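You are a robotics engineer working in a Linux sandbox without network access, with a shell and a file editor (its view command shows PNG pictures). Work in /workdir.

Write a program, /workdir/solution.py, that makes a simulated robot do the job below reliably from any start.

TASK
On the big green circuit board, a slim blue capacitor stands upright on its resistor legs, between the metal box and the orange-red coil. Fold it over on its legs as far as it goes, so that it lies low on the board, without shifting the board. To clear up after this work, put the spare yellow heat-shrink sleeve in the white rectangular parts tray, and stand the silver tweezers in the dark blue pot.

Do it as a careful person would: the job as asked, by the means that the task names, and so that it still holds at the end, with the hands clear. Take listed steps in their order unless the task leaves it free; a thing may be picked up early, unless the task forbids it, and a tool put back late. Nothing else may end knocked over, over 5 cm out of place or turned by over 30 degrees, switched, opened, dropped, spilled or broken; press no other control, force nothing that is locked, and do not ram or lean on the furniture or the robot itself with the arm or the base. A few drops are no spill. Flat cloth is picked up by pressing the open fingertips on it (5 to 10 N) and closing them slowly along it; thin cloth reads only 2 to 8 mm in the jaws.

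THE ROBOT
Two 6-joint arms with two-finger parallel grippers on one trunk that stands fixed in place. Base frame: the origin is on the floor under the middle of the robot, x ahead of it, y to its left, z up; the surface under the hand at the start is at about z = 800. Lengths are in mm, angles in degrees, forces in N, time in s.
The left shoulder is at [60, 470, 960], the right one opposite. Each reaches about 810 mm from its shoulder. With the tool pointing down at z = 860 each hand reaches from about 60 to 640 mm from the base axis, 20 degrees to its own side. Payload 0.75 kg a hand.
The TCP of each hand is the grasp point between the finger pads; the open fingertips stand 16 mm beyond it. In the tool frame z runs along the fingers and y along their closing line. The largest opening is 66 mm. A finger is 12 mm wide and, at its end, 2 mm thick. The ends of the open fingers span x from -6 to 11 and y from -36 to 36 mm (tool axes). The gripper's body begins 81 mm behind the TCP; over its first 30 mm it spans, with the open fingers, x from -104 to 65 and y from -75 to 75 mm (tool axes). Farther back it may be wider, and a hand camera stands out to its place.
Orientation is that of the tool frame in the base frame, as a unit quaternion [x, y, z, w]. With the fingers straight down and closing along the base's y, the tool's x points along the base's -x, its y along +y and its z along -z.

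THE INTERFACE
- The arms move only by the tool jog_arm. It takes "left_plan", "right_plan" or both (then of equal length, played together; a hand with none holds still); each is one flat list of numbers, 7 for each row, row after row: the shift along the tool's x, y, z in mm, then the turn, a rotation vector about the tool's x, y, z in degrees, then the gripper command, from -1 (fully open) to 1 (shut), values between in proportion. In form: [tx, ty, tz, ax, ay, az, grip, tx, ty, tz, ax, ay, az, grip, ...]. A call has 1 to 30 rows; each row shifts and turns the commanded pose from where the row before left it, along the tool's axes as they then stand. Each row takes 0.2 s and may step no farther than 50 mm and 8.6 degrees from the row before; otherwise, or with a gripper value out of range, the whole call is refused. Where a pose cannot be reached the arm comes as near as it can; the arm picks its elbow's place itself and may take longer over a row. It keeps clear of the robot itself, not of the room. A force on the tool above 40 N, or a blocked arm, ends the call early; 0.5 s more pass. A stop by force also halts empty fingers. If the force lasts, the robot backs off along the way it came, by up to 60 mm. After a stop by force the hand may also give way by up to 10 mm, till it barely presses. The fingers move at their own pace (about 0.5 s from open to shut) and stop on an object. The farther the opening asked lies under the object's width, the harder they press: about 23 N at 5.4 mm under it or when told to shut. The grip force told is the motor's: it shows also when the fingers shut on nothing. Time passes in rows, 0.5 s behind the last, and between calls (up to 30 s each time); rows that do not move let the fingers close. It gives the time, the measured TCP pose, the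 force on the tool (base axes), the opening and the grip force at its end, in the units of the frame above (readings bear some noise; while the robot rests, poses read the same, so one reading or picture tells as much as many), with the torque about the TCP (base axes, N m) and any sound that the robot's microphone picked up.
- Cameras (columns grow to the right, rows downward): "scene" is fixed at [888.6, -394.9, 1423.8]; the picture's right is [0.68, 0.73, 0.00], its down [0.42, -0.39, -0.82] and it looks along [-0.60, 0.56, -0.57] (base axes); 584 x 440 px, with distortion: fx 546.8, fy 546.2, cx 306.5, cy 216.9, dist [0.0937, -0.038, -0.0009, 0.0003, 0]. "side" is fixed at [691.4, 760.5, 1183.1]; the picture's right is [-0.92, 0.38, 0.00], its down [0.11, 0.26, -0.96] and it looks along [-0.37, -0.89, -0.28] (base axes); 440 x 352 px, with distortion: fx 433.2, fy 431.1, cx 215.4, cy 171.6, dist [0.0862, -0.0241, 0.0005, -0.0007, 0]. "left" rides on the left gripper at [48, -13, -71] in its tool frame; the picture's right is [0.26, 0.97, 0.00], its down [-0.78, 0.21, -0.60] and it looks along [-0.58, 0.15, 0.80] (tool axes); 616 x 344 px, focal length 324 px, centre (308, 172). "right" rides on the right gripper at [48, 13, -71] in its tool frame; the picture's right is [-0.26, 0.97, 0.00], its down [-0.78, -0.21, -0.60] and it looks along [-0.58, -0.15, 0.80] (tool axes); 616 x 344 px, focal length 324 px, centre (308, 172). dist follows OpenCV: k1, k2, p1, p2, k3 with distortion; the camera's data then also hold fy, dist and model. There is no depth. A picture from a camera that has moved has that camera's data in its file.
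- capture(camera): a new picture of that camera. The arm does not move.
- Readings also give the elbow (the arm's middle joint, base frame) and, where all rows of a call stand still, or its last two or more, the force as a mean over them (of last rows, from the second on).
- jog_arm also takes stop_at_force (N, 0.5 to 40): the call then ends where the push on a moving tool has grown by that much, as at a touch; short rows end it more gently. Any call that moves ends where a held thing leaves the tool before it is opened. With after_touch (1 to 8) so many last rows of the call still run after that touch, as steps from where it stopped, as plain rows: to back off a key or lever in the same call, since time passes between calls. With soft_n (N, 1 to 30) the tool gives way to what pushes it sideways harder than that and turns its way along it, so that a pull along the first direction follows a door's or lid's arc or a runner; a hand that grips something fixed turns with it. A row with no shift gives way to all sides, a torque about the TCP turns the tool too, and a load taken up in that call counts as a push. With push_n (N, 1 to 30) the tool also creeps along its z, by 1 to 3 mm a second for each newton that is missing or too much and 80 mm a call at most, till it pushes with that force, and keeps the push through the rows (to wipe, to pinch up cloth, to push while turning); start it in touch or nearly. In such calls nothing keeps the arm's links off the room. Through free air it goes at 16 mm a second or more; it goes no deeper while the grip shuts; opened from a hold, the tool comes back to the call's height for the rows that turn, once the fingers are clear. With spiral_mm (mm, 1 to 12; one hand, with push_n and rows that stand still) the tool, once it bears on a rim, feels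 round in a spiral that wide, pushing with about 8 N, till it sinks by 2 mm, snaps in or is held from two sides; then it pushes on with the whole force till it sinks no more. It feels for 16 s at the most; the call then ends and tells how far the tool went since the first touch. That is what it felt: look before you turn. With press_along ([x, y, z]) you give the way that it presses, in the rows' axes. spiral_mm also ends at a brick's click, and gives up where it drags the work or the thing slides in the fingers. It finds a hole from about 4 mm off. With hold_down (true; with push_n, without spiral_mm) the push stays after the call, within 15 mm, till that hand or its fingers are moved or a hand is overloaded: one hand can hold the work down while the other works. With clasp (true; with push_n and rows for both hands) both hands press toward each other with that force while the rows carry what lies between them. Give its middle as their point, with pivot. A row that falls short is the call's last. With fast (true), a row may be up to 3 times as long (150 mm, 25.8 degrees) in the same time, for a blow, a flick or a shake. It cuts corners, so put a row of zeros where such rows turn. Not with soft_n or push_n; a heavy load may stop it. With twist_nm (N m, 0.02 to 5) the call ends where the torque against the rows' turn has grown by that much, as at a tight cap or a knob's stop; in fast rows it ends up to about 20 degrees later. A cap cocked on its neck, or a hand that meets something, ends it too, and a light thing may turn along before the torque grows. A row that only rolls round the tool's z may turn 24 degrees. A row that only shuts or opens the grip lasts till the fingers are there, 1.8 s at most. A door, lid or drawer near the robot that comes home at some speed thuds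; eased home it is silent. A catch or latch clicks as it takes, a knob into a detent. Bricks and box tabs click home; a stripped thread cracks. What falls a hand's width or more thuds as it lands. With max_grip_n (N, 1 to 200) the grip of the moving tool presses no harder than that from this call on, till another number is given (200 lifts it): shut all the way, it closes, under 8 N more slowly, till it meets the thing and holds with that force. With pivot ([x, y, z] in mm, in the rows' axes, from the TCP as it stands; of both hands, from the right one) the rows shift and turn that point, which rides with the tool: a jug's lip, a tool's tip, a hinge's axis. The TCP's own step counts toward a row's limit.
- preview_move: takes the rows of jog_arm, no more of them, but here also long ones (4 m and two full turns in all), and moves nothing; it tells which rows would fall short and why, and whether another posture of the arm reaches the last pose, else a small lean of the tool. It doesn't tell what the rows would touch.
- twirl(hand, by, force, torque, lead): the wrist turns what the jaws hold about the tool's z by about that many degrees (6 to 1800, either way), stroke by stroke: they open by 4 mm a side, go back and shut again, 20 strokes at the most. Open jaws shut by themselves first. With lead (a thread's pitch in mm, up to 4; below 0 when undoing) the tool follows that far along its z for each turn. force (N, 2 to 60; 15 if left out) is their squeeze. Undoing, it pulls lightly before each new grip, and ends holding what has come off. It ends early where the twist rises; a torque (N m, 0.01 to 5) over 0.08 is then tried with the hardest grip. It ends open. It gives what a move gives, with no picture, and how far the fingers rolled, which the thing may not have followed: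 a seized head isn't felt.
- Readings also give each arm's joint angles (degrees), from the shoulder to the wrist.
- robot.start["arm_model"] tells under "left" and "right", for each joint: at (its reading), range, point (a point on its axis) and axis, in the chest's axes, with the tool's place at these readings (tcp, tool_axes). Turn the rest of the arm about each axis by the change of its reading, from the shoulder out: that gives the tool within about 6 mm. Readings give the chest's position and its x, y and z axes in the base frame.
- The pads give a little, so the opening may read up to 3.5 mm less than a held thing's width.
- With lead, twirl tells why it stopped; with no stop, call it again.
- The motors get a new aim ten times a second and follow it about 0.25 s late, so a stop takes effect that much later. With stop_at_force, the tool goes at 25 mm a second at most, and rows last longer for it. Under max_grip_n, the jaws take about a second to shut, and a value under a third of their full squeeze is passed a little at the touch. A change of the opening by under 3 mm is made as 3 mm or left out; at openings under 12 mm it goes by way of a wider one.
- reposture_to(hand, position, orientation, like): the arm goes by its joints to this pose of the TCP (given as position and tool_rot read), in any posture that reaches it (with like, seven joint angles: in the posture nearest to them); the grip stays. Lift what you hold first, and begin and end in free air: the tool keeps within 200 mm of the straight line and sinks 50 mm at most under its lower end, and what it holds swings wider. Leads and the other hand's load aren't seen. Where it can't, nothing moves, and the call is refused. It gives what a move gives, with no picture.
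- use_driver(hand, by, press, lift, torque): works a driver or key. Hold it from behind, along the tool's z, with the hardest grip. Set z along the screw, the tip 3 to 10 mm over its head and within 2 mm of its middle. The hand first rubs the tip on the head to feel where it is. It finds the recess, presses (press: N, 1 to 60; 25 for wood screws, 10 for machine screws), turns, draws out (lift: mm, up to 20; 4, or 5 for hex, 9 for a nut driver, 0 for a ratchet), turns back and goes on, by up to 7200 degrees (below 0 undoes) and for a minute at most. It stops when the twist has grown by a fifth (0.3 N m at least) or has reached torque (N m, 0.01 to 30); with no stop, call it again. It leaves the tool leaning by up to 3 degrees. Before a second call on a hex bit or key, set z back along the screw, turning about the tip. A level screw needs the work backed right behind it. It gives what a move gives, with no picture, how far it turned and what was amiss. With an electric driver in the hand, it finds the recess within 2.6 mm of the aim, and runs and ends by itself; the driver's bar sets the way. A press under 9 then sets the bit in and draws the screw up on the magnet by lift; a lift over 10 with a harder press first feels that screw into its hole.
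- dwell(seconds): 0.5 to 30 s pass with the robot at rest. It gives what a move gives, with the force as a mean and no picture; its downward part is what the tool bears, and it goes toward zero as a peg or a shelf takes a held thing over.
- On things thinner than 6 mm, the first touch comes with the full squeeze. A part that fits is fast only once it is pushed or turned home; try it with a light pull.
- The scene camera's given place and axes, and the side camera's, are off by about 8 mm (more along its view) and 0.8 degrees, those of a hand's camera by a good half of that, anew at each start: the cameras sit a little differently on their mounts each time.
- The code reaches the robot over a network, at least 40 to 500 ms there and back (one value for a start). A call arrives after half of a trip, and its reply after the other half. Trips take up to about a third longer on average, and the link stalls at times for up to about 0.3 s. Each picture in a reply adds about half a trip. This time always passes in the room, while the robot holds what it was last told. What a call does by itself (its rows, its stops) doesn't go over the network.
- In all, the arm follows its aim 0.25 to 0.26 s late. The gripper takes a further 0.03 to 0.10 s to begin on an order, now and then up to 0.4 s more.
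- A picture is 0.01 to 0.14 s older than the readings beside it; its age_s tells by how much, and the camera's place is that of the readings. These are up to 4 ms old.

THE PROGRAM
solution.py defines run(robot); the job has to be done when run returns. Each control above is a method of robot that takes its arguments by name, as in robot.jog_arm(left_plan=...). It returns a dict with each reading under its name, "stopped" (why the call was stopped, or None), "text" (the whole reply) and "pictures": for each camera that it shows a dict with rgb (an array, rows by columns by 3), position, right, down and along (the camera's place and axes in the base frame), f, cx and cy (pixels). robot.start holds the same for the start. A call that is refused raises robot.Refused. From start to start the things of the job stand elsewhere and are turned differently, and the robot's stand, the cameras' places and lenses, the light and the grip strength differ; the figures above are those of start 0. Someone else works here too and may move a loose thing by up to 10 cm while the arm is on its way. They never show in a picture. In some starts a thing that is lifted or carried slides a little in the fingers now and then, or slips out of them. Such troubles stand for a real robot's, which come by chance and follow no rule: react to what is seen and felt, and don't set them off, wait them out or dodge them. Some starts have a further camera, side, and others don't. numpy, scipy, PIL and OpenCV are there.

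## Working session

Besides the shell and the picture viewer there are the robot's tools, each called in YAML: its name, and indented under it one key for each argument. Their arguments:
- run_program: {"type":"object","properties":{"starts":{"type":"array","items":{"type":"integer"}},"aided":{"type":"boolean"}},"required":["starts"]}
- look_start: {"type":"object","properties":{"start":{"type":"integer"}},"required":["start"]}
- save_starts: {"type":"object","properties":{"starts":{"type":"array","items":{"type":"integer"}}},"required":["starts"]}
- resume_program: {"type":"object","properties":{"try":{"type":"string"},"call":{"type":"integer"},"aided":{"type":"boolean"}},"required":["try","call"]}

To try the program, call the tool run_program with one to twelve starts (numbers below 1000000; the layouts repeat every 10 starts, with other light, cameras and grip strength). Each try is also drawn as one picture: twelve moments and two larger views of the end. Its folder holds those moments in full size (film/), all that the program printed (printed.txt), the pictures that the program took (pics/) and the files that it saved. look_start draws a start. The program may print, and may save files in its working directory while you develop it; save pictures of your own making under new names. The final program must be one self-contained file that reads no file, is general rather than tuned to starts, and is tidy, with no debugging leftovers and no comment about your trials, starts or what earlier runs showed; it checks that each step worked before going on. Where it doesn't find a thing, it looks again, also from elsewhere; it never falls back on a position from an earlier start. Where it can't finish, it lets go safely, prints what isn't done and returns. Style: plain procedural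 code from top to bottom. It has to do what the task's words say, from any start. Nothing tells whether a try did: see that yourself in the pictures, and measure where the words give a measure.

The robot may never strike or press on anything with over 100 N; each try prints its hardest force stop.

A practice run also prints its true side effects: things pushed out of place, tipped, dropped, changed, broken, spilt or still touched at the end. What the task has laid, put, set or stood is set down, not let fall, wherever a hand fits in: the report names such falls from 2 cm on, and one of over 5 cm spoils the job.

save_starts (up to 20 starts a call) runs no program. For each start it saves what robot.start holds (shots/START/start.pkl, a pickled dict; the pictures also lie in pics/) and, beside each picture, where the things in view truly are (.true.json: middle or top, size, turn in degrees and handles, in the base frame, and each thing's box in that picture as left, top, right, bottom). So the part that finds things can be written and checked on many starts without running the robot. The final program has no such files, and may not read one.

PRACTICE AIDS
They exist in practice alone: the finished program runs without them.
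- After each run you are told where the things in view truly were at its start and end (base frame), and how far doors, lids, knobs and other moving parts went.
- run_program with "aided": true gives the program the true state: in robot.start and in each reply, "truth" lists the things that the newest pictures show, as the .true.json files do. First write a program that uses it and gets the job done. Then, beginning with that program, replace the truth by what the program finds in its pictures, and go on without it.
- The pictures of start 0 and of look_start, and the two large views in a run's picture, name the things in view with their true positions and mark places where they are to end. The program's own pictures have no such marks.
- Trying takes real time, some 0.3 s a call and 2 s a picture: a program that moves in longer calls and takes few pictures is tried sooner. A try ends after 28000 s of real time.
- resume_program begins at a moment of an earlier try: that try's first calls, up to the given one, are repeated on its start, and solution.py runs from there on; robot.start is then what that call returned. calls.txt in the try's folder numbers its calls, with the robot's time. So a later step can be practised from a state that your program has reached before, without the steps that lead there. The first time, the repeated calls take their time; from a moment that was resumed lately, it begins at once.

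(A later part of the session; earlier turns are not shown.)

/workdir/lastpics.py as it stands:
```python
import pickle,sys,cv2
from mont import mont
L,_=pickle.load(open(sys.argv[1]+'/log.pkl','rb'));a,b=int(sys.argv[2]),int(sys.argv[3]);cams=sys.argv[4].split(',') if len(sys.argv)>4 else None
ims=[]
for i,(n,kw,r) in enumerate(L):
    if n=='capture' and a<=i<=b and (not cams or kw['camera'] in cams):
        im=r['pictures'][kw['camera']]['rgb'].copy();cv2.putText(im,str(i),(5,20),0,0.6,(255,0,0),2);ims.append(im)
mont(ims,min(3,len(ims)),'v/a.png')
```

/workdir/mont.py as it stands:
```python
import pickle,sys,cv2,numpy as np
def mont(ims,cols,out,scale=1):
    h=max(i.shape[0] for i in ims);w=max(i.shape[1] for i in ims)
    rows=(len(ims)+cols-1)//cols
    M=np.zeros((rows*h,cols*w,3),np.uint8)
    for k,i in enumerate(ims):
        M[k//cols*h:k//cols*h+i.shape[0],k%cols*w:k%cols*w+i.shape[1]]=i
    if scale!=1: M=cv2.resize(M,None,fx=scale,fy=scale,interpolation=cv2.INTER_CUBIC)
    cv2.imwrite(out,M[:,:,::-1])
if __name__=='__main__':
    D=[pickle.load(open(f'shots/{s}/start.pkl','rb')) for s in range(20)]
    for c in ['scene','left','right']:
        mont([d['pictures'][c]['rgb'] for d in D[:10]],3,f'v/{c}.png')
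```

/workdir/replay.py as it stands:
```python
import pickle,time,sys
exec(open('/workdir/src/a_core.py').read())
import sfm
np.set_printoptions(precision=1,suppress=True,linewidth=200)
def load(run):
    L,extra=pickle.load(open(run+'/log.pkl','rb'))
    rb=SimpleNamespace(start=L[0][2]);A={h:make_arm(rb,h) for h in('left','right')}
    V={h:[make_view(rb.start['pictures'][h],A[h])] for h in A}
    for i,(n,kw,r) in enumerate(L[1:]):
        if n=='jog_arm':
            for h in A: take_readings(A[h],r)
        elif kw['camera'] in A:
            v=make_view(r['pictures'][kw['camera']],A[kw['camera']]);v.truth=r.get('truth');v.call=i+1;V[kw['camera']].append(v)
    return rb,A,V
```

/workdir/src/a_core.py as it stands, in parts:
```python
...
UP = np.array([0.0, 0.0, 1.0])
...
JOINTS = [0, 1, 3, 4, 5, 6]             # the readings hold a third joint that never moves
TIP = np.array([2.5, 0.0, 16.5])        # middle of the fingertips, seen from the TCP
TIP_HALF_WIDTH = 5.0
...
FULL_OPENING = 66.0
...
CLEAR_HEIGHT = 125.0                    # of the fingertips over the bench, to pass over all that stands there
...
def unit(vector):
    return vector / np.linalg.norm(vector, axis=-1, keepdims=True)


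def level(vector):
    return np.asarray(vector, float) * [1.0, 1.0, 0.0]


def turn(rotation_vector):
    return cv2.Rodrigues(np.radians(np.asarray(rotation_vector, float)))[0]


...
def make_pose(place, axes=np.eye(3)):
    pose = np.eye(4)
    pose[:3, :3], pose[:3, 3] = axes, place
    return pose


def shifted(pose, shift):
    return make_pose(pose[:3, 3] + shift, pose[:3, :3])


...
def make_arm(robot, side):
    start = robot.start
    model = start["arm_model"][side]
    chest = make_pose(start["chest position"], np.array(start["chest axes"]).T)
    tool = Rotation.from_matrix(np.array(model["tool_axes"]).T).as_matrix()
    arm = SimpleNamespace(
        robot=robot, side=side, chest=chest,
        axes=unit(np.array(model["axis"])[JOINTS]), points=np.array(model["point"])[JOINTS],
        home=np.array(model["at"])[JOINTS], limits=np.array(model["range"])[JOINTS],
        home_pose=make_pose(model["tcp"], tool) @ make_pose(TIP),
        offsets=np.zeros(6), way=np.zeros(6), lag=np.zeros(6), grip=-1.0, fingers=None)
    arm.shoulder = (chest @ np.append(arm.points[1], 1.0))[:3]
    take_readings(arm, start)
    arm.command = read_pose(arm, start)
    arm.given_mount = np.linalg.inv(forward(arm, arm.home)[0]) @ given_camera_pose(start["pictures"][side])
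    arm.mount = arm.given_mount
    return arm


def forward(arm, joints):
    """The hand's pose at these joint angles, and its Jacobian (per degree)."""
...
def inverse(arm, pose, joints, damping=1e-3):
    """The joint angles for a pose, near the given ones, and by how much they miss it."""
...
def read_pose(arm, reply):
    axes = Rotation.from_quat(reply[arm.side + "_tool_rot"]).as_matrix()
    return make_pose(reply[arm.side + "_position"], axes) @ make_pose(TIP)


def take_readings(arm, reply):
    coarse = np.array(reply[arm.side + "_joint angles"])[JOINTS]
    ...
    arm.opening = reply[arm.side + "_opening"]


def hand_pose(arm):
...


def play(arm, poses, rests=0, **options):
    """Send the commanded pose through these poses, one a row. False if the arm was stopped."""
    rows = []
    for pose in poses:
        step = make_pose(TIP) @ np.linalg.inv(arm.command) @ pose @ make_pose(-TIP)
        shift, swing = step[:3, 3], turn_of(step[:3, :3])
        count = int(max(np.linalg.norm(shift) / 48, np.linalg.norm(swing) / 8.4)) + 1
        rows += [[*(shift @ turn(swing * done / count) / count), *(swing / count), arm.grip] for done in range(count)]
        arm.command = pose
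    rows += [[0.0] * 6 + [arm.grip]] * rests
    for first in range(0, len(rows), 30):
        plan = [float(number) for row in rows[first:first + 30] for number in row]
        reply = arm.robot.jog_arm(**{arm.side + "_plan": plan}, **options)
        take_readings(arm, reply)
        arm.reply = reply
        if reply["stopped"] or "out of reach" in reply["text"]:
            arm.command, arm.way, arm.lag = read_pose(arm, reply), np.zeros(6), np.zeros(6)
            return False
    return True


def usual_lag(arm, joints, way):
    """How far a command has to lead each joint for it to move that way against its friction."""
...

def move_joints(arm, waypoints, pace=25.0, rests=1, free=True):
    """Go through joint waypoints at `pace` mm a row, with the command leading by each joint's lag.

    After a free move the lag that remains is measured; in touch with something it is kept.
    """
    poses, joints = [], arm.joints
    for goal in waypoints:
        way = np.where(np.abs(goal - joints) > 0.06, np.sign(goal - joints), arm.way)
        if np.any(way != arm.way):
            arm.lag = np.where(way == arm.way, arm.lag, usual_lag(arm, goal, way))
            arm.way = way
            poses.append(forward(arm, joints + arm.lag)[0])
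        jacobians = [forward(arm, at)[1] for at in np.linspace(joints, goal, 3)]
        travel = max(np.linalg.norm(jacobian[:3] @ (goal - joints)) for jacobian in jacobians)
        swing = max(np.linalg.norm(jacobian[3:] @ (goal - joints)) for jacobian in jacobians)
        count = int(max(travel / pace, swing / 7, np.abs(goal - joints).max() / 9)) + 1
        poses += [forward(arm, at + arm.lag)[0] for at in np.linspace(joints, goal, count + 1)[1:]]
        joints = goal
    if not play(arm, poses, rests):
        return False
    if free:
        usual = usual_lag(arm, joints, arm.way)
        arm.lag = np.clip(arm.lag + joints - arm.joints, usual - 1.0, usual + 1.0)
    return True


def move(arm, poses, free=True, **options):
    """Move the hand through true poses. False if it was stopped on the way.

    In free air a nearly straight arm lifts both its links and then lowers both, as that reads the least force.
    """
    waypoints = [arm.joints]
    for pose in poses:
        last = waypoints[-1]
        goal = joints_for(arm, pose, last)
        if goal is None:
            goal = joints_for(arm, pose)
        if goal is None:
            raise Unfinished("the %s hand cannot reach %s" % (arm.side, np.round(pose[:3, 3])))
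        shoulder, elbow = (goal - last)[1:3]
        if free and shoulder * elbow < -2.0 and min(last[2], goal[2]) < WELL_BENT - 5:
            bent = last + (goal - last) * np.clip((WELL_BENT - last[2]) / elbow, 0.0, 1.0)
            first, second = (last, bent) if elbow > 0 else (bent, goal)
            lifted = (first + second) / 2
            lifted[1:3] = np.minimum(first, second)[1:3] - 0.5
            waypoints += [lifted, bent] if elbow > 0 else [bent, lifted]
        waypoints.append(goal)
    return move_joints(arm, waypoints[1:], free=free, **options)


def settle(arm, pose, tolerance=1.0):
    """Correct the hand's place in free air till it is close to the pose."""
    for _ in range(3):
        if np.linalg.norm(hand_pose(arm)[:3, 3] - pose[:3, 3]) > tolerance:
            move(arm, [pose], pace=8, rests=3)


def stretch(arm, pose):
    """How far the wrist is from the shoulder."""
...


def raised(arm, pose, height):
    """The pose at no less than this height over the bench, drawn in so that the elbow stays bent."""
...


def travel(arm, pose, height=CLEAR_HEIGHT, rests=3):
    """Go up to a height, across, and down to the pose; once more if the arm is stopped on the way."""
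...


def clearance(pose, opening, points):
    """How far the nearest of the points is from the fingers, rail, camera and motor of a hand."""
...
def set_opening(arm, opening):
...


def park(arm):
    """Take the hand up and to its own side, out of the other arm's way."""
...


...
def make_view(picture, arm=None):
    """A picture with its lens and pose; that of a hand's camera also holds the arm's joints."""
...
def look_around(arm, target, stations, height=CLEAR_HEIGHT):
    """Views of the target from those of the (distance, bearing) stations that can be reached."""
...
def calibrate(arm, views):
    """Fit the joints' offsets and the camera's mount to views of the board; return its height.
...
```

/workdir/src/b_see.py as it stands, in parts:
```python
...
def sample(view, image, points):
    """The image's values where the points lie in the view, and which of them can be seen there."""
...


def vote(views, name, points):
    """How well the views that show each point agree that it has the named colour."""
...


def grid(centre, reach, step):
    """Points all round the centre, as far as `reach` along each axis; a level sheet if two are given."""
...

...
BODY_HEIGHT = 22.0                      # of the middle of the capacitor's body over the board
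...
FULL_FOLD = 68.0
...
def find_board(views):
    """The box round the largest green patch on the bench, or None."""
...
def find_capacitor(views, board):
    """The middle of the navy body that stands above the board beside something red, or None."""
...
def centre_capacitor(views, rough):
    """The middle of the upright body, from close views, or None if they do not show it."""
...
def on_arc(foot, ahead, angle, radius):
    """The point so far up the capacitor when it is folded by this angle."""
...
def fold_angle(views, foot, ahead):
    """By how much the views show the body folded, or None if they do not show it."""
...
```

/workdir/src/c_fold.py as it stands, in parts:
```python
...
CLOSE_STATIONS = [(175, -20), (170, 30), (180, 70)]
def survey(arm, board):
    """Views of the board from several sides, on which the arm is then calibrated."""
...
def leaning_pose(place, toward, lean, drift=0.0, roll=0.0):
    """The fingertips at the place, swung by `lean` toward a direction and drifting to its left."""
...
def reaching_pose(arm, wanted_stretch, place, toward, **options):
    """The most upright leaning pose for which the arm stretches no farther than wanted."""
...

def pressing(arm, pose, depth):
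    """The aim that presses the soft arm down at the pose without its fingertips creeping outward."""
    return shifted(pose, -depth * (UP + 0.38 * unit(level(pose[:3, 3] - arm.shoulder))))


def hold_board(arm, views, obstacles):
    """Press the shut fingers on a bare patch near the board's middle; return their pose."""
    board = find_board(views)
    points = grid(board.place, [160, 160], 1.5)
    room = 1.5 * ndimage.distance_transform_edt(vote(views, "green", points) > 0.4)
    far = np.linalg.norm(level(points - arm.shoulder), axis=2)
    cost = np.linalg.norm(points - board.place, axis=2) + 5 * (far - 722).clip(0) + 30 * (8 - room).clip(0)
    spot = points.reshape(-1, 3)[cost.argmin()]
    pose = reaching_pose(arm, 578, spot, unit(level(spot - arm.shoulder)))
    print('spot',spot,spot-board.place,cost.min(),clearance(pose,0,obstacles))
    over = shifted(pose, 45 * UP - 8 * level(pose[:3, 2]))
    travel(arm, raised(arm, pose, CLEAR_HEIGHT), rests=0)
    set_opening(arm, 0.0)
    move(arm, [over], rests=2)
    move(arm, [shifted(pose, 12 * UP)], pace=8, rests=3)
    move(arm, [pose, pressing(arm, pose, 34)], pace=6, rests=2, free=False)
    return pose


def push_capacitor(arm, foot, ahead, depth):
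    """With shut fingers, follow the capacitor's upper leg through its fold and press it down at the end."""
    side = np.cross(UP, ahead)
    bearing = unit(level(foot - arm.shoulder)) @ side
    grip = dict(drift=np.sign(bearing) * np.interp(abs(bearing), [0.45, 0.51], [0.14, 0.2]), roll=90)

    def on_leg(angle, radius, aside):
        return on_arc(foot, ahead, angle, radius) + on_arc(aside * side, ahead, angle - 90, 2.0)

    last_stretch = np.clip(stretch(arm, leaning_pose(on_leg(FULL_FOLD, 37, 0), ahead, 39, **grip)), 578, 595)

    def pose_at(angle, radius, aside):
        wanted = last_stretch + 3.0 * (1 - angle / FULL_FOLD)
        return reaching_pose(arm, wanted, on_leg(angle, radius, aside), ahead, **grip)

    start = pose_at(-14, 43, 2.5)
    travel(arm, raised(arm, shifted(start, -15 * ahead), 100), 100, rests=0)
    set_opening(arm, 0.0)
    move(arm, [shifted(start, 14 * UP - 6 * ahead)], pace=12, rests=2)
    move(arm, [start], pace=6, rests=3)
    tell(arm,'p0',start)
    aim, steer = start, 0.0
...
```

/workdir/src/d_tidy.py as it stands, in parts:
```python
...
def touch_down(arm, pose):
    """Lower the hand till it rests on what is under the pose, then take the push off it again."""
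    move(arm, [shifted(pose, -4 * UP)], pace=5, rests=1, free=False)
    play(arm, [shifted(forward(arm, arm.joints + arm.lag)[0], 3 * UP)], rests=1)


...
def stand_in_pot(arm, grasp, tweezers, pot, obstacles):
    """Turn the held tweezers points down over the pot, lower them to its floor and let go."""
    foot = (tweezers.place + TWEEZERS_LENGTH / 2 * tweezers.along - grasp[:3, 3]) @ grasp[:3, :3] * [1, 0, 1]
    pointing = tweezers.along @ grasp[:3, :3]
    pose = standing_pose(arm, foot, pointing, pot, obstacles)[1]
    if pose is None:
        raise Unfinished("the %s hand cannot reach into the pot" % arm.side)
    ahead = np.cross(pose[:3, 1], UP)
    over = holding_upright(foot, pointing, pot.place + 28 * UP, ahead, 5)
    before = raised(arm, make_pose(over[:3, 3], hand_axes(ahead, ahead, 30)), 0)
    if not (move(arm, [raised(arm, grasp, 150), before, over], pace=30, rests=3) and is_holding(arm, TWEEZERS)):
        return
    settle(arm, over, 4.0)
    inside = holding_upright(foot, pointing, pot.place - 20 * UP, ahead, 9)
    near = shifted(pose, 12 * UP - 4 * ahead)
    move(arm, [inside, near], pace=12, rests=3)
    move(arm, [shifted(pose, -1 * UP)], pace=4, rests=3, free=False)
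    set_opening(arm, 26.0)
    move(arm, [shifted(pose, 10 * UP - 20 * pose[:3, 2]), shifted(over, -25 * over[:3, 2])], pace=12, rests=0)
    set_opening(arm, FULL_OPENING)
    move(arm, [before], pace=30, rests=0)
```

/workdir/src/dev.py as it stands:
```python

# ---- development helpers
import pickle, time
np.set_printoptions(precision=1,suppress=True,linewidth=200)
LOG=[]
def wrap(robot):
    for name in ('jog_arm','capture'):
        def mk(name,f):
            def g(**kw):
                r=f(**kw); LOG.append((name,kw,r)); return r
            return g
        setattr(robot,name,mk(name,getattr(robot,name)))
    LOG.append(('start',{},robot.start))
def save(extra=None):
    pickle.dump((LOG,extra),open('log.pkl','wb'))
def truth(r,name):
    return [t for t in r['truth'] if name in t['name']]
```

```bash
cd /workdir && cat > stiff.py <<'E'
exec(open('replay.py').read())
def trace(run):
    L,extra=pickle.load(open(run+'/log.pkl','rb'))
    rb=SimpleNamespace(start=L[0][2]);A={h:make_arm(rb,h) for h in('left','right')};out=[]
    for i,(n,kw,r) in enumerate(L):
        if n!='jog_arm': continue
        h='left' if 'left_plan' in kw else 'right';a=A[h]
        c=a.command@make_pose(-TIP)
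        for row in np.reshape(kw[h+'_plan'],(-1,7)): c=c@make_pose(row[:3],turn(row[3:6]))
        a.command=c@make_pose(TIP);take_readings(a,r)
        qc=inverse(a,a.command,a.joints)[0]
        P,J=forward(a,a.joints);F=np.array(r[h+'_contact_force']);M=np.array(r[h+'_moment'])*1000
        M=M+np.cross(np.array(r[h+'_position'])-P[:3,3],F)
        tau=-(J[:3].T@F*180/np.pi+J[3:].T@M)/1000
        out.append(SimpleNamespace(i=i,h=h,q=a.joints.copy(),e=qc-a.joints,tau=tau,J=J,F=F,P=P,stop=r['stopped']))
        if r['stopped'] or 'out of reach' in r['text']: a.command=read_pose(a,r)
    return out
if __name__=='__main__':
  for run in sys.argv[1:]:
    T=trace(run)
    for h in ('left','right'):
        t=[x for x in T if x.h==h and not x.stop];e=np.array([x.e for x in t]);tau=np.array([x.tau for x in t])
        reach=np.array([np.linalg.norm(level(x.P[:3,3]-[60,470 if h=='left' else -470,0])) for x in t])
        o=[]
        for j in range(6):
            X=np.c_[e[:,j],np.ones(len(e)),reach/1000];b=np.linalg.lstsq(X,tau[:,j],rcond=None)[0];o.append(f'k{j}={b[0]:.2f}({b[1]:.1f},{b[2]:.1f}) r{np.std(tau[:,j]-X@b):.2f}')
        print(run,h,*o)
    for x in T:
        if x.q[1]>50 and x.P[2,3]<900 : print(x.i,x.h,x.P[:3,3],'e',x.e,'tau',x.tau,'F',x.F)
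E
python3 stiff.py runs/014_start0 runs/014_start7
```

```text
runs/014_start0 left k0=0.33(-0.2,0.3) r0.54 k1=1.64(-0.3,2.7) r2.19 k2=2.50(3.6,-6.9) r3.19 k3=0.17(-0.1,0.3) r0.16 k4=1.97(0.8,-1.2) r2.31 k5=0.02(0.0,-0.1) r0.05
runs/014_start0 right k0=0.79(-1.2,1.6) r0.33 k1=0.05(-1.4,3.0) r2.37 k2=7.21(5.7,-7.7) r2.30 k3=0.20(0.1,-0.1) r0.15 k4=4.94(2.6,-4.2) r2.91 k5=0.04(-0.0,0.0) r0.04
38 right [583.5   2.5 853.2] e [ 0.2  0.8 -0.8 -0.2 -0.1  0. ] tau [ 0.1 -0.4 -3.8  0.1 -3.4  0. ] F [-15.8 -14.5   2.8]
39 right [586.8   5.3 821.6] e [-0.   0.7  0.1 -0.5 -0.1 -0. ] tau [-0.1  2.9  1.3 -0.  -0.   0. ] F [-1.4 -1.1  4.9]
40 right [589.7   3.  813.8] e [-0.2  0.2  1.3 -0.4  0.1 -0.2] tau [-0.8  7.9  9.2 -0.2  4.7  0. ] F [20.1 19.4  6.4]
44 left [646.3 163.7 863.2] e [-0.1  0.3 -0.5 -0.3  0.2  0. ] tau [-0.6 -2.4 -6.1 -0.3 -4.8 -0.1] F [-25.3  12.3  -0.6]
45 left [648.5 165.1 846.6] e [-0.1  0.7 -0.5 -0.4  0.4  0. ] tau [-0.4  3.5  2.6 -0.1  0.9 -0. ] F [ 3.8 -2.7  5.2]
47 left [668.2 166.4 839.3] e [-0.1  0.1  0.9 -0.6 -1.  -0.1] tau [-0.4  2.5 -0.4 -0.2 -1.6 -0. ] F [-9.3  4.1  6. ]
49 left [680.9 166.1 832.7] e [-0.1  0.3  0.8 -0.4 -1.1  0.1] tau [ 0.   4.1  1.5  0.  -0.5 -0. ] F [-4.2  2.   7.5]
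51 left [690.7 165.7 823.3] e [ 0.   0.7  0.6 -0.9 -0.9  0.7] tau [ 0.4  2.4 -2.8  0.  -3.6 -0. ] F [-22.7  11.5   8.5]
53 left [695.7 162.7 820.4] e [-0.   0.9  1.2 -0.4 -1.2  0.4] tau [-0.1  8.1  3.7  0.2  0.1  0. ] F [-4.6  1.9 13.3]
55 left [693.7 163.9 822. ] e [-0.3 -0.6  1.1 -0.1  0.3 -0. ] tau [-1.1  5.1  8.3  0.3  4.9  0. ] F [ 27.9 -15.5   2. ]
61 right [581.8  -3.8 863.8] e [ 0.1 -2.2  0.1 -0.4  0.3  0. ] tau [ 0.4 -0.2  5.3 -0.1  4.8 -0.1] F [24.2 20.7 -4.5]
109 left [ 485.7 -117.9  896.1] e [-0.2  0.1  0.1 -0.9  0.2  1.1] tau [ 0.7  3.  -1.2 -0.2  1.7  0.1] F [-10.5  15.8   5.8]
110 left [ 485.8 -118.   896. ] e [-0.2  0.1  0.1 -1.1  0.2  1.6] tau [ 0.8  2.9 -0.4  0.   1.2  0.1] F [-6.8 11.3  5.1]
runs/014_start7 left k0=1.29(-2.0,3.4) r0.53 k1=-0.61(-2.2,4.1) r2.70 k2=4.43(7.2,-15.4) r2.72 k3=-0.03(-0.2,0.3) r0.09 k4=-3.29(5.6,-13.5) r2.58 k5=-0.06(0.0,-0.1) r0.03
runs/014_start7 right k0=0.61(-0.6,1.2) r0.35 k1=-0.48(-0.9,3.1) r2.20 k2=6.90(8.2,-17.8) r2.60 k3=0.03(0.1,-0.2) r0.08 k4=2.98(1.1,-0.9) r2.77 k5=0.01(0.0,-0.1) r0.03
26 left [596.7 101.6 848.8] e [ 0.2  0.1  0.7 -0.4 -0.4  0. ] tau [ 0.2  2.9  1.3  0.  -0.1 -0. ] F [-1.2  1.3  5.1]
38 right [597.5   3.4 850.1] e [ 0.   0.2  0.8 -0.3 -0.7 -0.1] tau [-0.1  3.2  1.9 -0.   0.3 -0. ] F [0.5 0.6 5. ]
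39 right [604.4   8.3 823.7] e [-0.2  0.   0.7 -0.3 -1.5  0.2] tau [-0.2 -0.6 -4.5 -0.1 -3.8 -0. ] F [-20.7 -17.9   4.4]
40 right [604.2   6.6 809.8] e [-0.1 -0.2  1.3  0.2  0.2 -0.6] tau [-0.   6.6  7.7 -0.   3.8 -0.1] F [18.4 16.3  4.9]
44 left [641.1 110.2 853.9] e [-0.1  0.6 -0.9 -0.2  0.3  0.1] tau [ 0.2 -3.5 -6.3 -0.1 -5.6  0. ] F [-26.7  17.2  -1.3]
45 left [640.7 110.8 852.3] e [-0.   0.3 -0.4 -0.3 -0.2  0.1] tau [ 0.9 -3.3 -6.2  0.  -5.6 -0. ] F [-26.8  18.3  -0.9]
46 left [648.  109.6 839.6] e [-0.  -0.1  0.6 -0.4 -0.4  0. ] tau [ 0.3 -1.3 -3.3 -0.1 -3.5 -0. ] F [-18.4  12.    1.1]
48 left [667.8 105.7 841.5] e [-0.2 -0.5  2.2 -0.7 -1.9  0.3] tau [-0.5  4.5  2.9  0.   0.9 -0. ] F [ 2.8 -2.6  6.5]
50 left [679.9 102.1 834.2] e [-0.3 -0.1  1.5 -0.9 -0.9  0.4] tau [-0.5  4.2  2.3 -0.   0.4 -0.1] F [-1.4  0.   6.3]
52 left [689.1 101.  829.7] e [-0.4  0.6  1.4 -0.8 -1.   0.3] tau [ 0.3  4.6  1.1  0.1 -1.2 -0.1] F [-10.5   6.6   8.8]
```

```bash
cd /workdir && python3 lastpics.py runs/014_start7 20 60 side,scene,left
```

```text
(no output)
```

View /workdir/runs/014_start7/film.png

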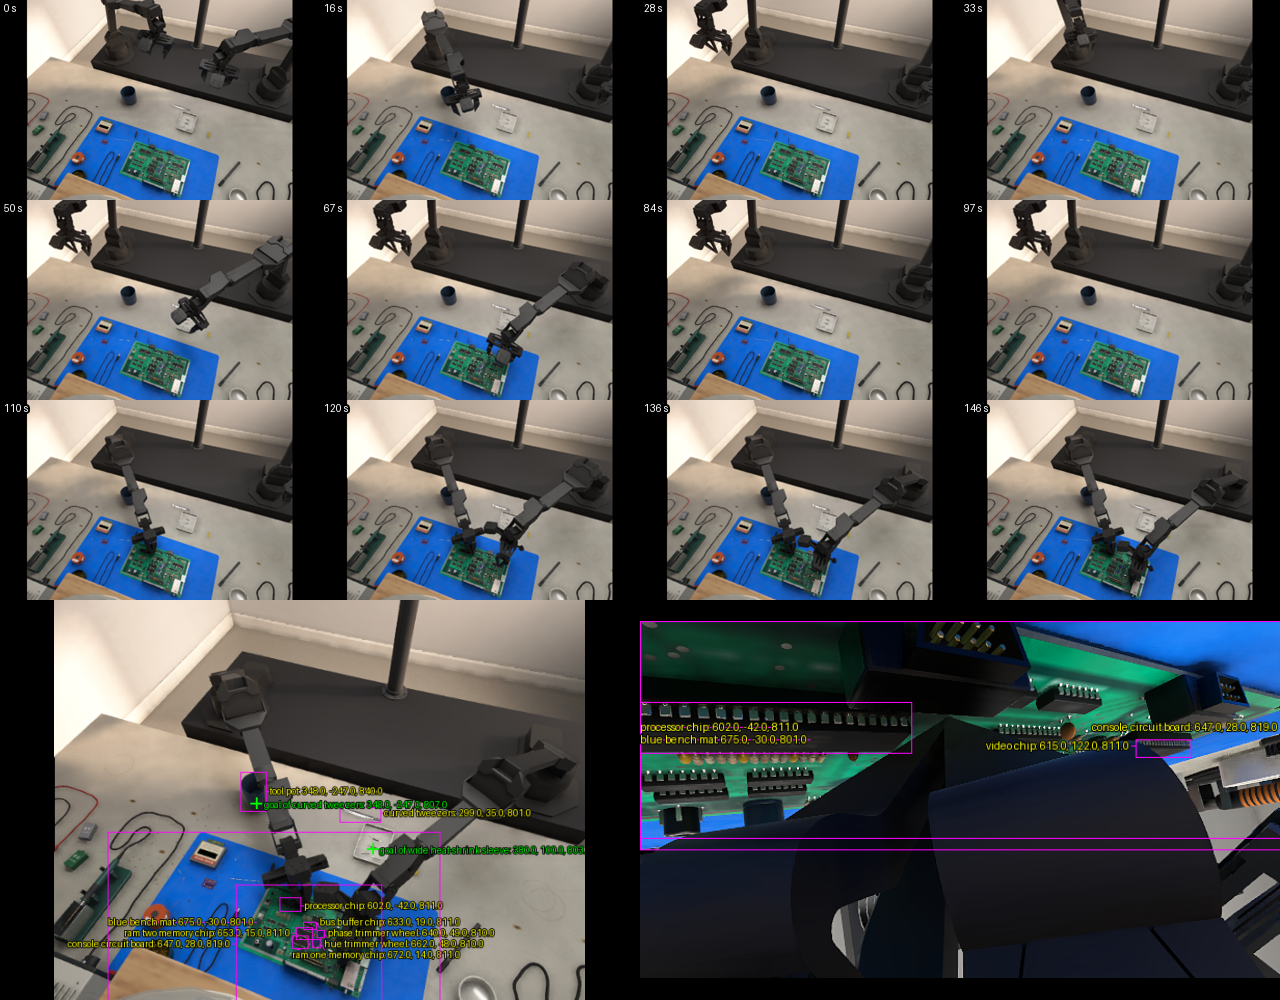

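```bash
cd /workdir && cat > t22.py <<'E'
exec(open('t15.py').read().split("if __name__")[0])
from mont import mont
ims=[];i2=[]
for run in ('014_start0','014_start7'):
    rb,A,V=load('runs/'+run);h='right';R=V[h][:5]
    calibrate(A[h],R);b=find_board(R);print(b)
    pts=grid(b.place,[110,160],0.5)
    im=np.uint8(sample(R[3],R[3].rgb,pts)[0])
    g=vote(R,'green',pts)
    room=ndimage.distance_transform_edt(g>0.4)*0.5
    ims.append(im);i2.append(np.uint8(np.clip(np.dstack([(room>8)*255,room*16,g*120]),0,255)))
    mx=(room==ndimage.maximum_filter(room,31))&(room>6)
    print([(tuple(np.round((p-b.place)[:2]).astype(int).tolist()),round(r,1)) for p,r in zip(pts[mx],room[mx].tolist())])
mont(ims+i2,2,'v/a.png')
E
python3 t22.py
```

```text
namespace(place=array([650.3,  69. , 805.5]), along=array([0., 1., 0.]), length=279.0644226074219, width=160.42352294921875)
[((-74, -14), 6.0), ((-70, 99), 8.2), ((-68, 130), 8.1), ((-66, -84), 16.0), ((-66, -83), 16.0), ((-64, -104), 18.5), ((-53, 30), 12.6), ((-47, -32), 11.4), ((-47, -18), 11.2), ((-47, 74), 11.6), ((-47, 94), 10.7), ((-46, 54), 10.3), ((-46, 54), 10.3), ((-44, -107), 13.3), ((-41, -128), 7.1), ((-41, 129), 7.8), ((-28, -102), 11.5), ((-22, 50), 8.5), ((-21, 50), 8.5), ((-15, 14), 6.7), ((-12, -106), 12.3), ((-7, -40), 17.5), ((-2, -80), 6.0), ((1, -43), 17.6), ((2, -44), 17.6), ((2, 127), 10.0), ((14, -82), 6.9), ((14, -44), 17.6), ((30, 114), 8.7), ((35, -103), 8.5), ((36, -82), 11.2), ((37, 16), 7.2), ((38, -87), 11.2), ((38, 40), 7.6), ((38, 40), 7.6), ((40, -35), 9.2), ((40, -58), 11.3), ((42, -122), 13.5), ((64, -13), 8.6), ((64, 67), 8.5), ((67, 91), 7.8)]
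namespace(place=array([642. ,  32. , 805.5]), along=array([0., 1., 0.]), length=276.0, width=164.0)
[((-75, -16), 6.5), ((-75, -16), 6.5), ((-74, 110), 8.3), ((-74, 111), 8.3), ((-72, 98), 9.5), ((-72, 126), 9.4), ((-66, -82), 15.1), ((-64, 22), 12.5), ((-63, 22), 12.5), ((-62, -104), 17.7), ((-62, -104), 17.7), ((-52, 68), 11.0), ((-52, 94), 10.5), ((-49, 34), 13.1), ((-48, 54), 11.4), ((-48, 126), 8.1), ((-47, -30), 12.6), ((-47, -20), 12.7), ((-43, -107), 13.5), ((-40, -126), 7.2), ((-26, -80), 6.1), ((-26, -80), 6.1), ((-26, -79), 6.1), ((-26, -78), 6.1), ((-24, -101), 12.1), ((-24, 49), 10.6), ((-21, 68), 6.4), ((-16, 14), 7.1), ((-14, 126), 10.0), ((-10, -104), 12.5), ((-10, 44), 7.1), ((-9, -39), 16.4), ((-2, 114), 7.0), ((-1, -80), 7.1), ((-1, 80), 6.1), ((-1, 80), 6.1), ((0, -42), 16.3), ((14, -106), 6.5), ((14, -106), 6.5), ((16, -42), 16.2), ((18, -80), 7.8), ((22, 114), 9.7), ((34, 40), 10.5), ((36, 19), 9.0), ((38, -118), 15.3), ((40, 71), 7.1), ((40, -85), 11.0), ((40, -84), 11.0), ((40, -57), 10.8), ((44, 54), 7.0), ((44, -33), 11.3), ((60, 105), 10.7), ((60, 70), 7.6), ((62, -12), 8.6)]
```

View /workdir/v/a.png

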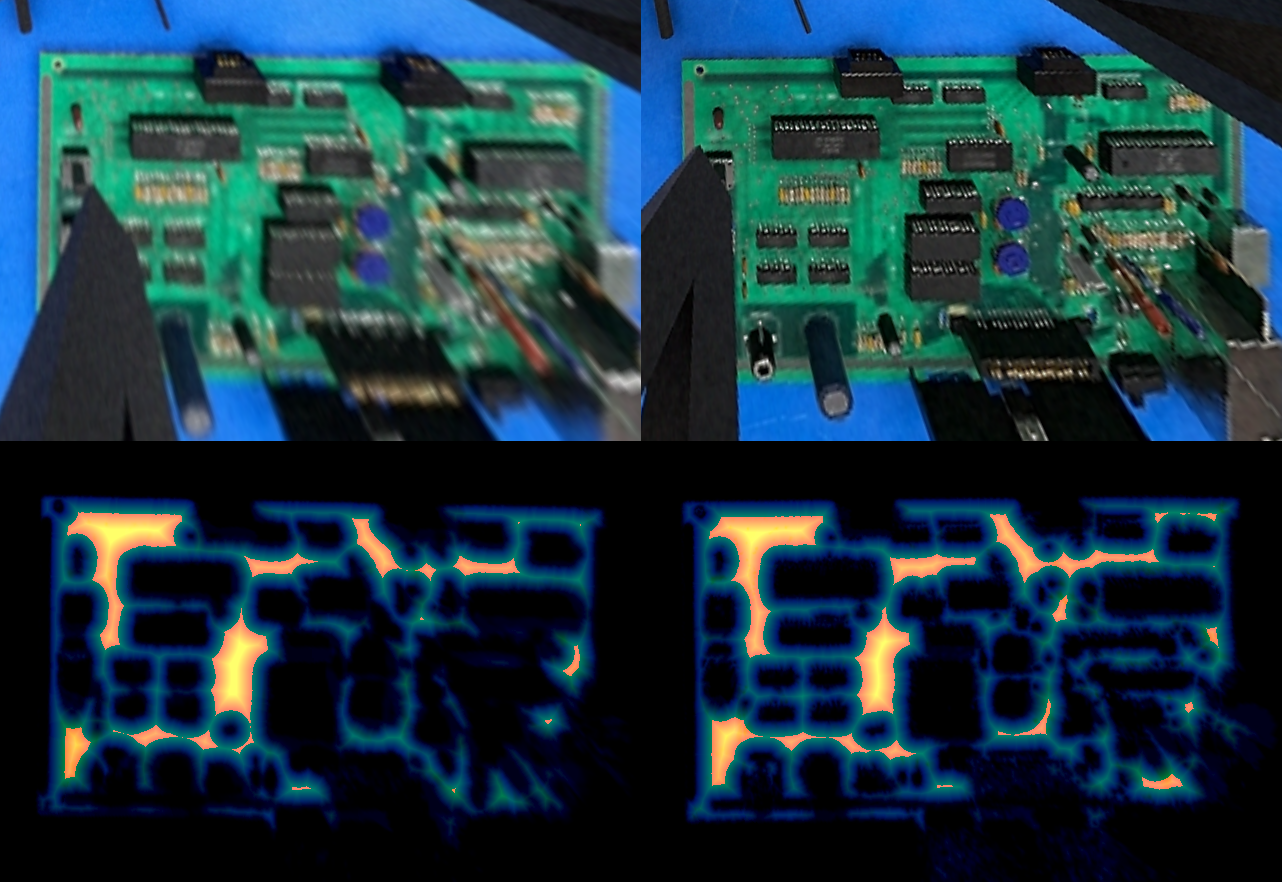

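```bash
cd /workdir && python3 - <<'E'
s=open('src/a_core.py').read()
i=s.index('def move_joints');j=s.index('def move(arm')
s=s[:i]+'''def move_joints(arm, waypoints, pace=25.0, rests=1, push=None):
    """Go through joint waypoints at `pace` mm a row, with the command leading by each joint's lag.

    With `push`, the hand is in touch with something, and the command comes to lead by as much more
    as gives that force (N) at the last waypoint. After a free move the lag that remains is measured.
    """
    jacobian = forward(arm, waypoints[-1] + arm.offsets)[1]
    last_lead = np.zeros(6) if push is None else np.degrees(push @ jacobian[:3]) / 1000 / STIFFNESS
    poses, joints = [], arm.joints
    for goal, lead in zip(waypoints, np.linspace(arm.lead, last_lead, len(waypoints) + 1)[1:]):
        way = np.where(np.abs(goal - joints) > 0.06, np.sign(goal - joints), arm.way)
        if np.any(way != arm.way):
            arm.lag = np.where(way == arm.way, arm.lag, usual_lag(arm, goal, way))
            arm.way = way
            poses.append(forward(arm, joints + arm.lag + arm.lead)[0])
        first, last = joints + arm.lag + arm.lead, goal + arm.lag + lead
        speeds = np.array([forward(arm, at)[1] @ (last - first) for at in np.linspace(first, last, 3)])
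        distance, swing = (np.linalg.norm(part, axis=1).max() for part in (speeds[:, :3], speeds[:, 3:]))
        count = int(max(distance / pace, swing / 7, np.abs(last - first).max() / 9)) + 1
        poses += [forward(arm, at)[0] for at in np.linspace(first, last, count + 1)[1:]]
        joints, arm.lead = goal, lead
    if not play(arm, poses, rests):
        return False
    if push is None:
        usual = usual_lag(arm, joints, arm.way)
        arm.lag = np.clip(arm.lag + joints - arm.joints, usual - 1.0, usual + 1.0)
    return True


'''+s[j:]
s=s.replace('def move(arm, poses, free=True, **options):','def move(arm, poses, push=None, **options):')
s=s.replace('if free and shoulder','if push is None and shoulder').replace('waypoints[1:], free=free,','waypoints[1:], push=push,')
s=s.replace('''            arm.command, arm.way, arm.lag = read_pose(arm, reply), np.zeros(6), np.zeros(6)
''','''            arm.command = read_pose(arm, reply)
            arm.way, arm.lag, arm.lead = np.zeros((3, 6))
''')
s=s.replace('lag=np.zeros(6), grip','lag=np.zeros(6), lead=np.zeros(6), grip')
s=s.replace('''TIP = np''','''STIFFNESS = np.array([0.75, 4.6, 4.0, 0.18, 0.65, 0.18])        # of the joints, N m a degree
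TIP = np''',1)
s=s.replace('''def settle(''','''def press(arm, force, rests=2):
    """Push with this force (N) on what the hand touches."""
    return move_joints(arm, [arm.joints], pace=8, rests=rests, push=force)


def settle(''')
open('src/a_core.py','w').write(s)

s=open('src/c_fold.py').read()
i=s.index('def pressing')
s=s[:i]+'''def hold_board(arm, views, obstacles):
    """Press the shut fingers on a bare patch of the board, clear of the other hand; return their pose."""
    board = find_board(views)
    points = grid(board.place, [160, 160], 1.5)
    room = 1.5 * ndimage.distance_transform_edt(vote(views, "green", points) > 0.4)
    far = np.linalg.norm(level(points - arm.shoulder), axis=2)
    toward_arm = (points - board.place) @ board.along * np.sign(board.along @ (arm.shoulder - board.place))
    cost = np.abs(toward_arm - 72) + 5 * (far - 735).clip(0) + 30 * (12 - room).clip(0)
    spot = points.reshape(-1, 3)[cost.argmin()]
    pose = reaching_pose(arm, 580, spot, unit(level(spot - arm.shoulder)))
    print('spot',spot,spot-board.place,cost.min(),clearance(pose,0,obstacles))
    above = [reaching_pose(arm, 580 + height / 15, spot + height * UP, unit(level(spot - arm.shoulder))) for height in (45, 25, 10)]
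    travel(arm, raised(arm, pose, CLEAR_HEIGHT), rests=0)
    set_opening(arm, 0.0)
    move(arm, above[:2], pace=15, rests=2)
    move(arm, above[2:], pace=6, rests=3)
    tell(arm,'above',pose)
    move(arm, [pose], pace=4, push=-2 * UP)
    tell(arm,'touch',pose)
    press(arm, -14 * UP)
    press(arm, -22 * UP)
    return pose


def push_capacitor(arm, foot, ahead, force):
    """With shut fingers, follow the capacitor's upper leg through its fold and press it down at the end."""
    side = np.cross(UP, ahead)
    bearing = unit(level(foot - arm.shoulder)) @ side
    grip = dict(drift=np.sign(bearing) * np.interp(abs(bearing), [0.45, 0.51], [0.14, 0.2]), roll=90)

    def on_leg(angle, radius, aside):
        return on_arc(foot, ahead, angle, radius) + on_arc(aside * side, ahead, angle - 90, 2.0)

    last_stretch = np.clip(stretch(arm, leaning_pose(on_leg(FULL_FOLD, 36, 0), ahead, 38, **grip)), 576, 593)

    def pose_at(angle, radius, steer=0.0):
        wanted = last_stretch + 3.0 * (1 - angle / FULL_FOLD)
        return reaching_pose(arm, wanted, on_leg(angle, radius, 2.5 - max(angle, 0) / 40 + steer), ahead, **grip)

    travel(arm, raised(arm, pose_at(-24, 80), 100), 100, rests=0)
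    set_opening(arm, 0.0)
    move(arm, [pose_at(-24, 75), pose_at(-20, 58)], pace=12, rests=2)
    move(arm, [pose_at(-16, 49)], pace=5, rests=2)
    move(arm, [pose_at(-10, 44)], pace=4, rests=3)
    aim, steer, radius = pose_at(-10, 44), 0.0, 42.0
    tell(arm,'p0',aim)
    for angles in ([-3, 4, 12], [21, 30], [40, 50], [59, FULL_FOLD]):
        steer = np.clip(steer + 0.5 * (aim - hand_pose(arm))[:3, 3] @ side, -2.0, 2.0)
        tip = hand_pose(arm)[:3, 3] - foot
        radius = np.clip(np.hypot(tip @ ahead, tip @ UP) - 0.5, 32.0, radius)
        push = on_arc(-1.0 * UP, ahead, angles[-1] + 90, 3.5)
        move(arm, [pose_at(angle, radius, steer) for angle in angles], pace=4, push=push)
        aim = pose_at(angles[-1], radius)
        tell(arm,f'{angles[-1]} r{radius:.0f}',aim)
    for share in (0.7, 1.0):
        press(arm, on_arc(0.0, ahead, 170, share * force))
        tell(arm,'press',aim)
    press(arm, 0 * UP, rests=0)
    move(arm, [pose_at(45, radius + 8), pose_at(20, 70), raised(arm, pose_at(20, 70), 100)], pace=12, rests=0)
    tell(arm,'up',aim)
    set_opening(arm, FULL_OPENING)
'''
open('src/c_fold.py','w').write(s)

s=open('src/d_tidy.py').read()
s=s.replace('''    move(arm, [shifted(pose, -4 * UP)], pace=5, rests=1, free=False)
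    play(arm, [shifted(forward(arm, arm.joints + arm.lag)[0], 3 * UP)], rests=1)
''','''    move(arm, [shifted(pose, -2 * UP)], pace=5, push=-1.0 * UP)
    press(arm, 1.5 * UP, rests=1)
''')
s=s.replace("move(arm, [shifted(pose, -1 * UP)], pace=4, rests=3, free=False)","move(arm, [pose], pace=4, rests=3, push=0 * UP)")
open('src/d_tidy.py','w').write(s)
E
cat > e12.py <<'E'
def tell(arm,tag,goal):
    robot=arm.robot
    r=robot.capture(camera='side' if 'side' in robot.start['pictures'] else 'scene')
    c=truth(r,'capac');b=truth(r,'processor')
    if not c: c=truth(robot.capture(camera='scene'),'capac')
    h=hand_pose(arm)
    print(tag,'err',h[:3,3]-goal[:3,3],'lean',round(np.degrees(np.arccos(-h[2,2]))),'q',arm.joints[[1,2,4]],'F',round(np.linalg.norm(arm.reply[arm.side+'_contact_force'])),arm.reply['stopped'] or '',c and (c[0]['now'],c[0]['pivot'][:2]))
def run(robot):
    wrap(robot)
    try: go(robot)
    finally: save()
def go(robot):
    left,right=make_arm(robot,'left'),make_arm(robot,'right')
    V0=[make_view(p,{'left':left,'right':right}.get(k)) for k,p in robot.start['pictures'].items()]
    board=find_board(V0)
    park(left)
    R=survey(right,board)
    park(right)
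    V=survey(left,board)
    board=find_board(V);c=find_capacitor(V,board)
    W=look_around(left,c,CLOSE_STATIONS,70)
    calibrate(left,V+W);c=centre_capacitor(W,c);board=find_board(V+W)
    side=board.along*np.sign(board.along@(c-board.place));ahead=np.cross(side,UP);print(c,'ahead',ahead*100,len(R),len(V),len(W))
    foot=c-BODY_HEIGHT*UP
    park(left)
    hp=hold_board(right,R,np.zeros((1,3)));tell(right,'hold',hp)
    push_capacitor(left,foot,ahead,11)
    park(left)
    press(right,0*UP,0);move(right,[raised(right,hp,60)],pace=10,rests=0);park(right);set_opening(right,FULL_OPENING)
    W=look_around(left,on_arc(foot,ahead,50,BODY_HEIGHT),CLOSE_STATIONS,70)
    print('angle',fold_angle(W,foot,ahead),[float(fold_angle([w],foot,ahead) or -99) for w in W])
E
cat src/a_core.py src/b_see.py src/c_fold.py src/d_tidy.py src/dev.py e12.py > solution.py; python3 -c "import solution"
```

```text
(no output)
```

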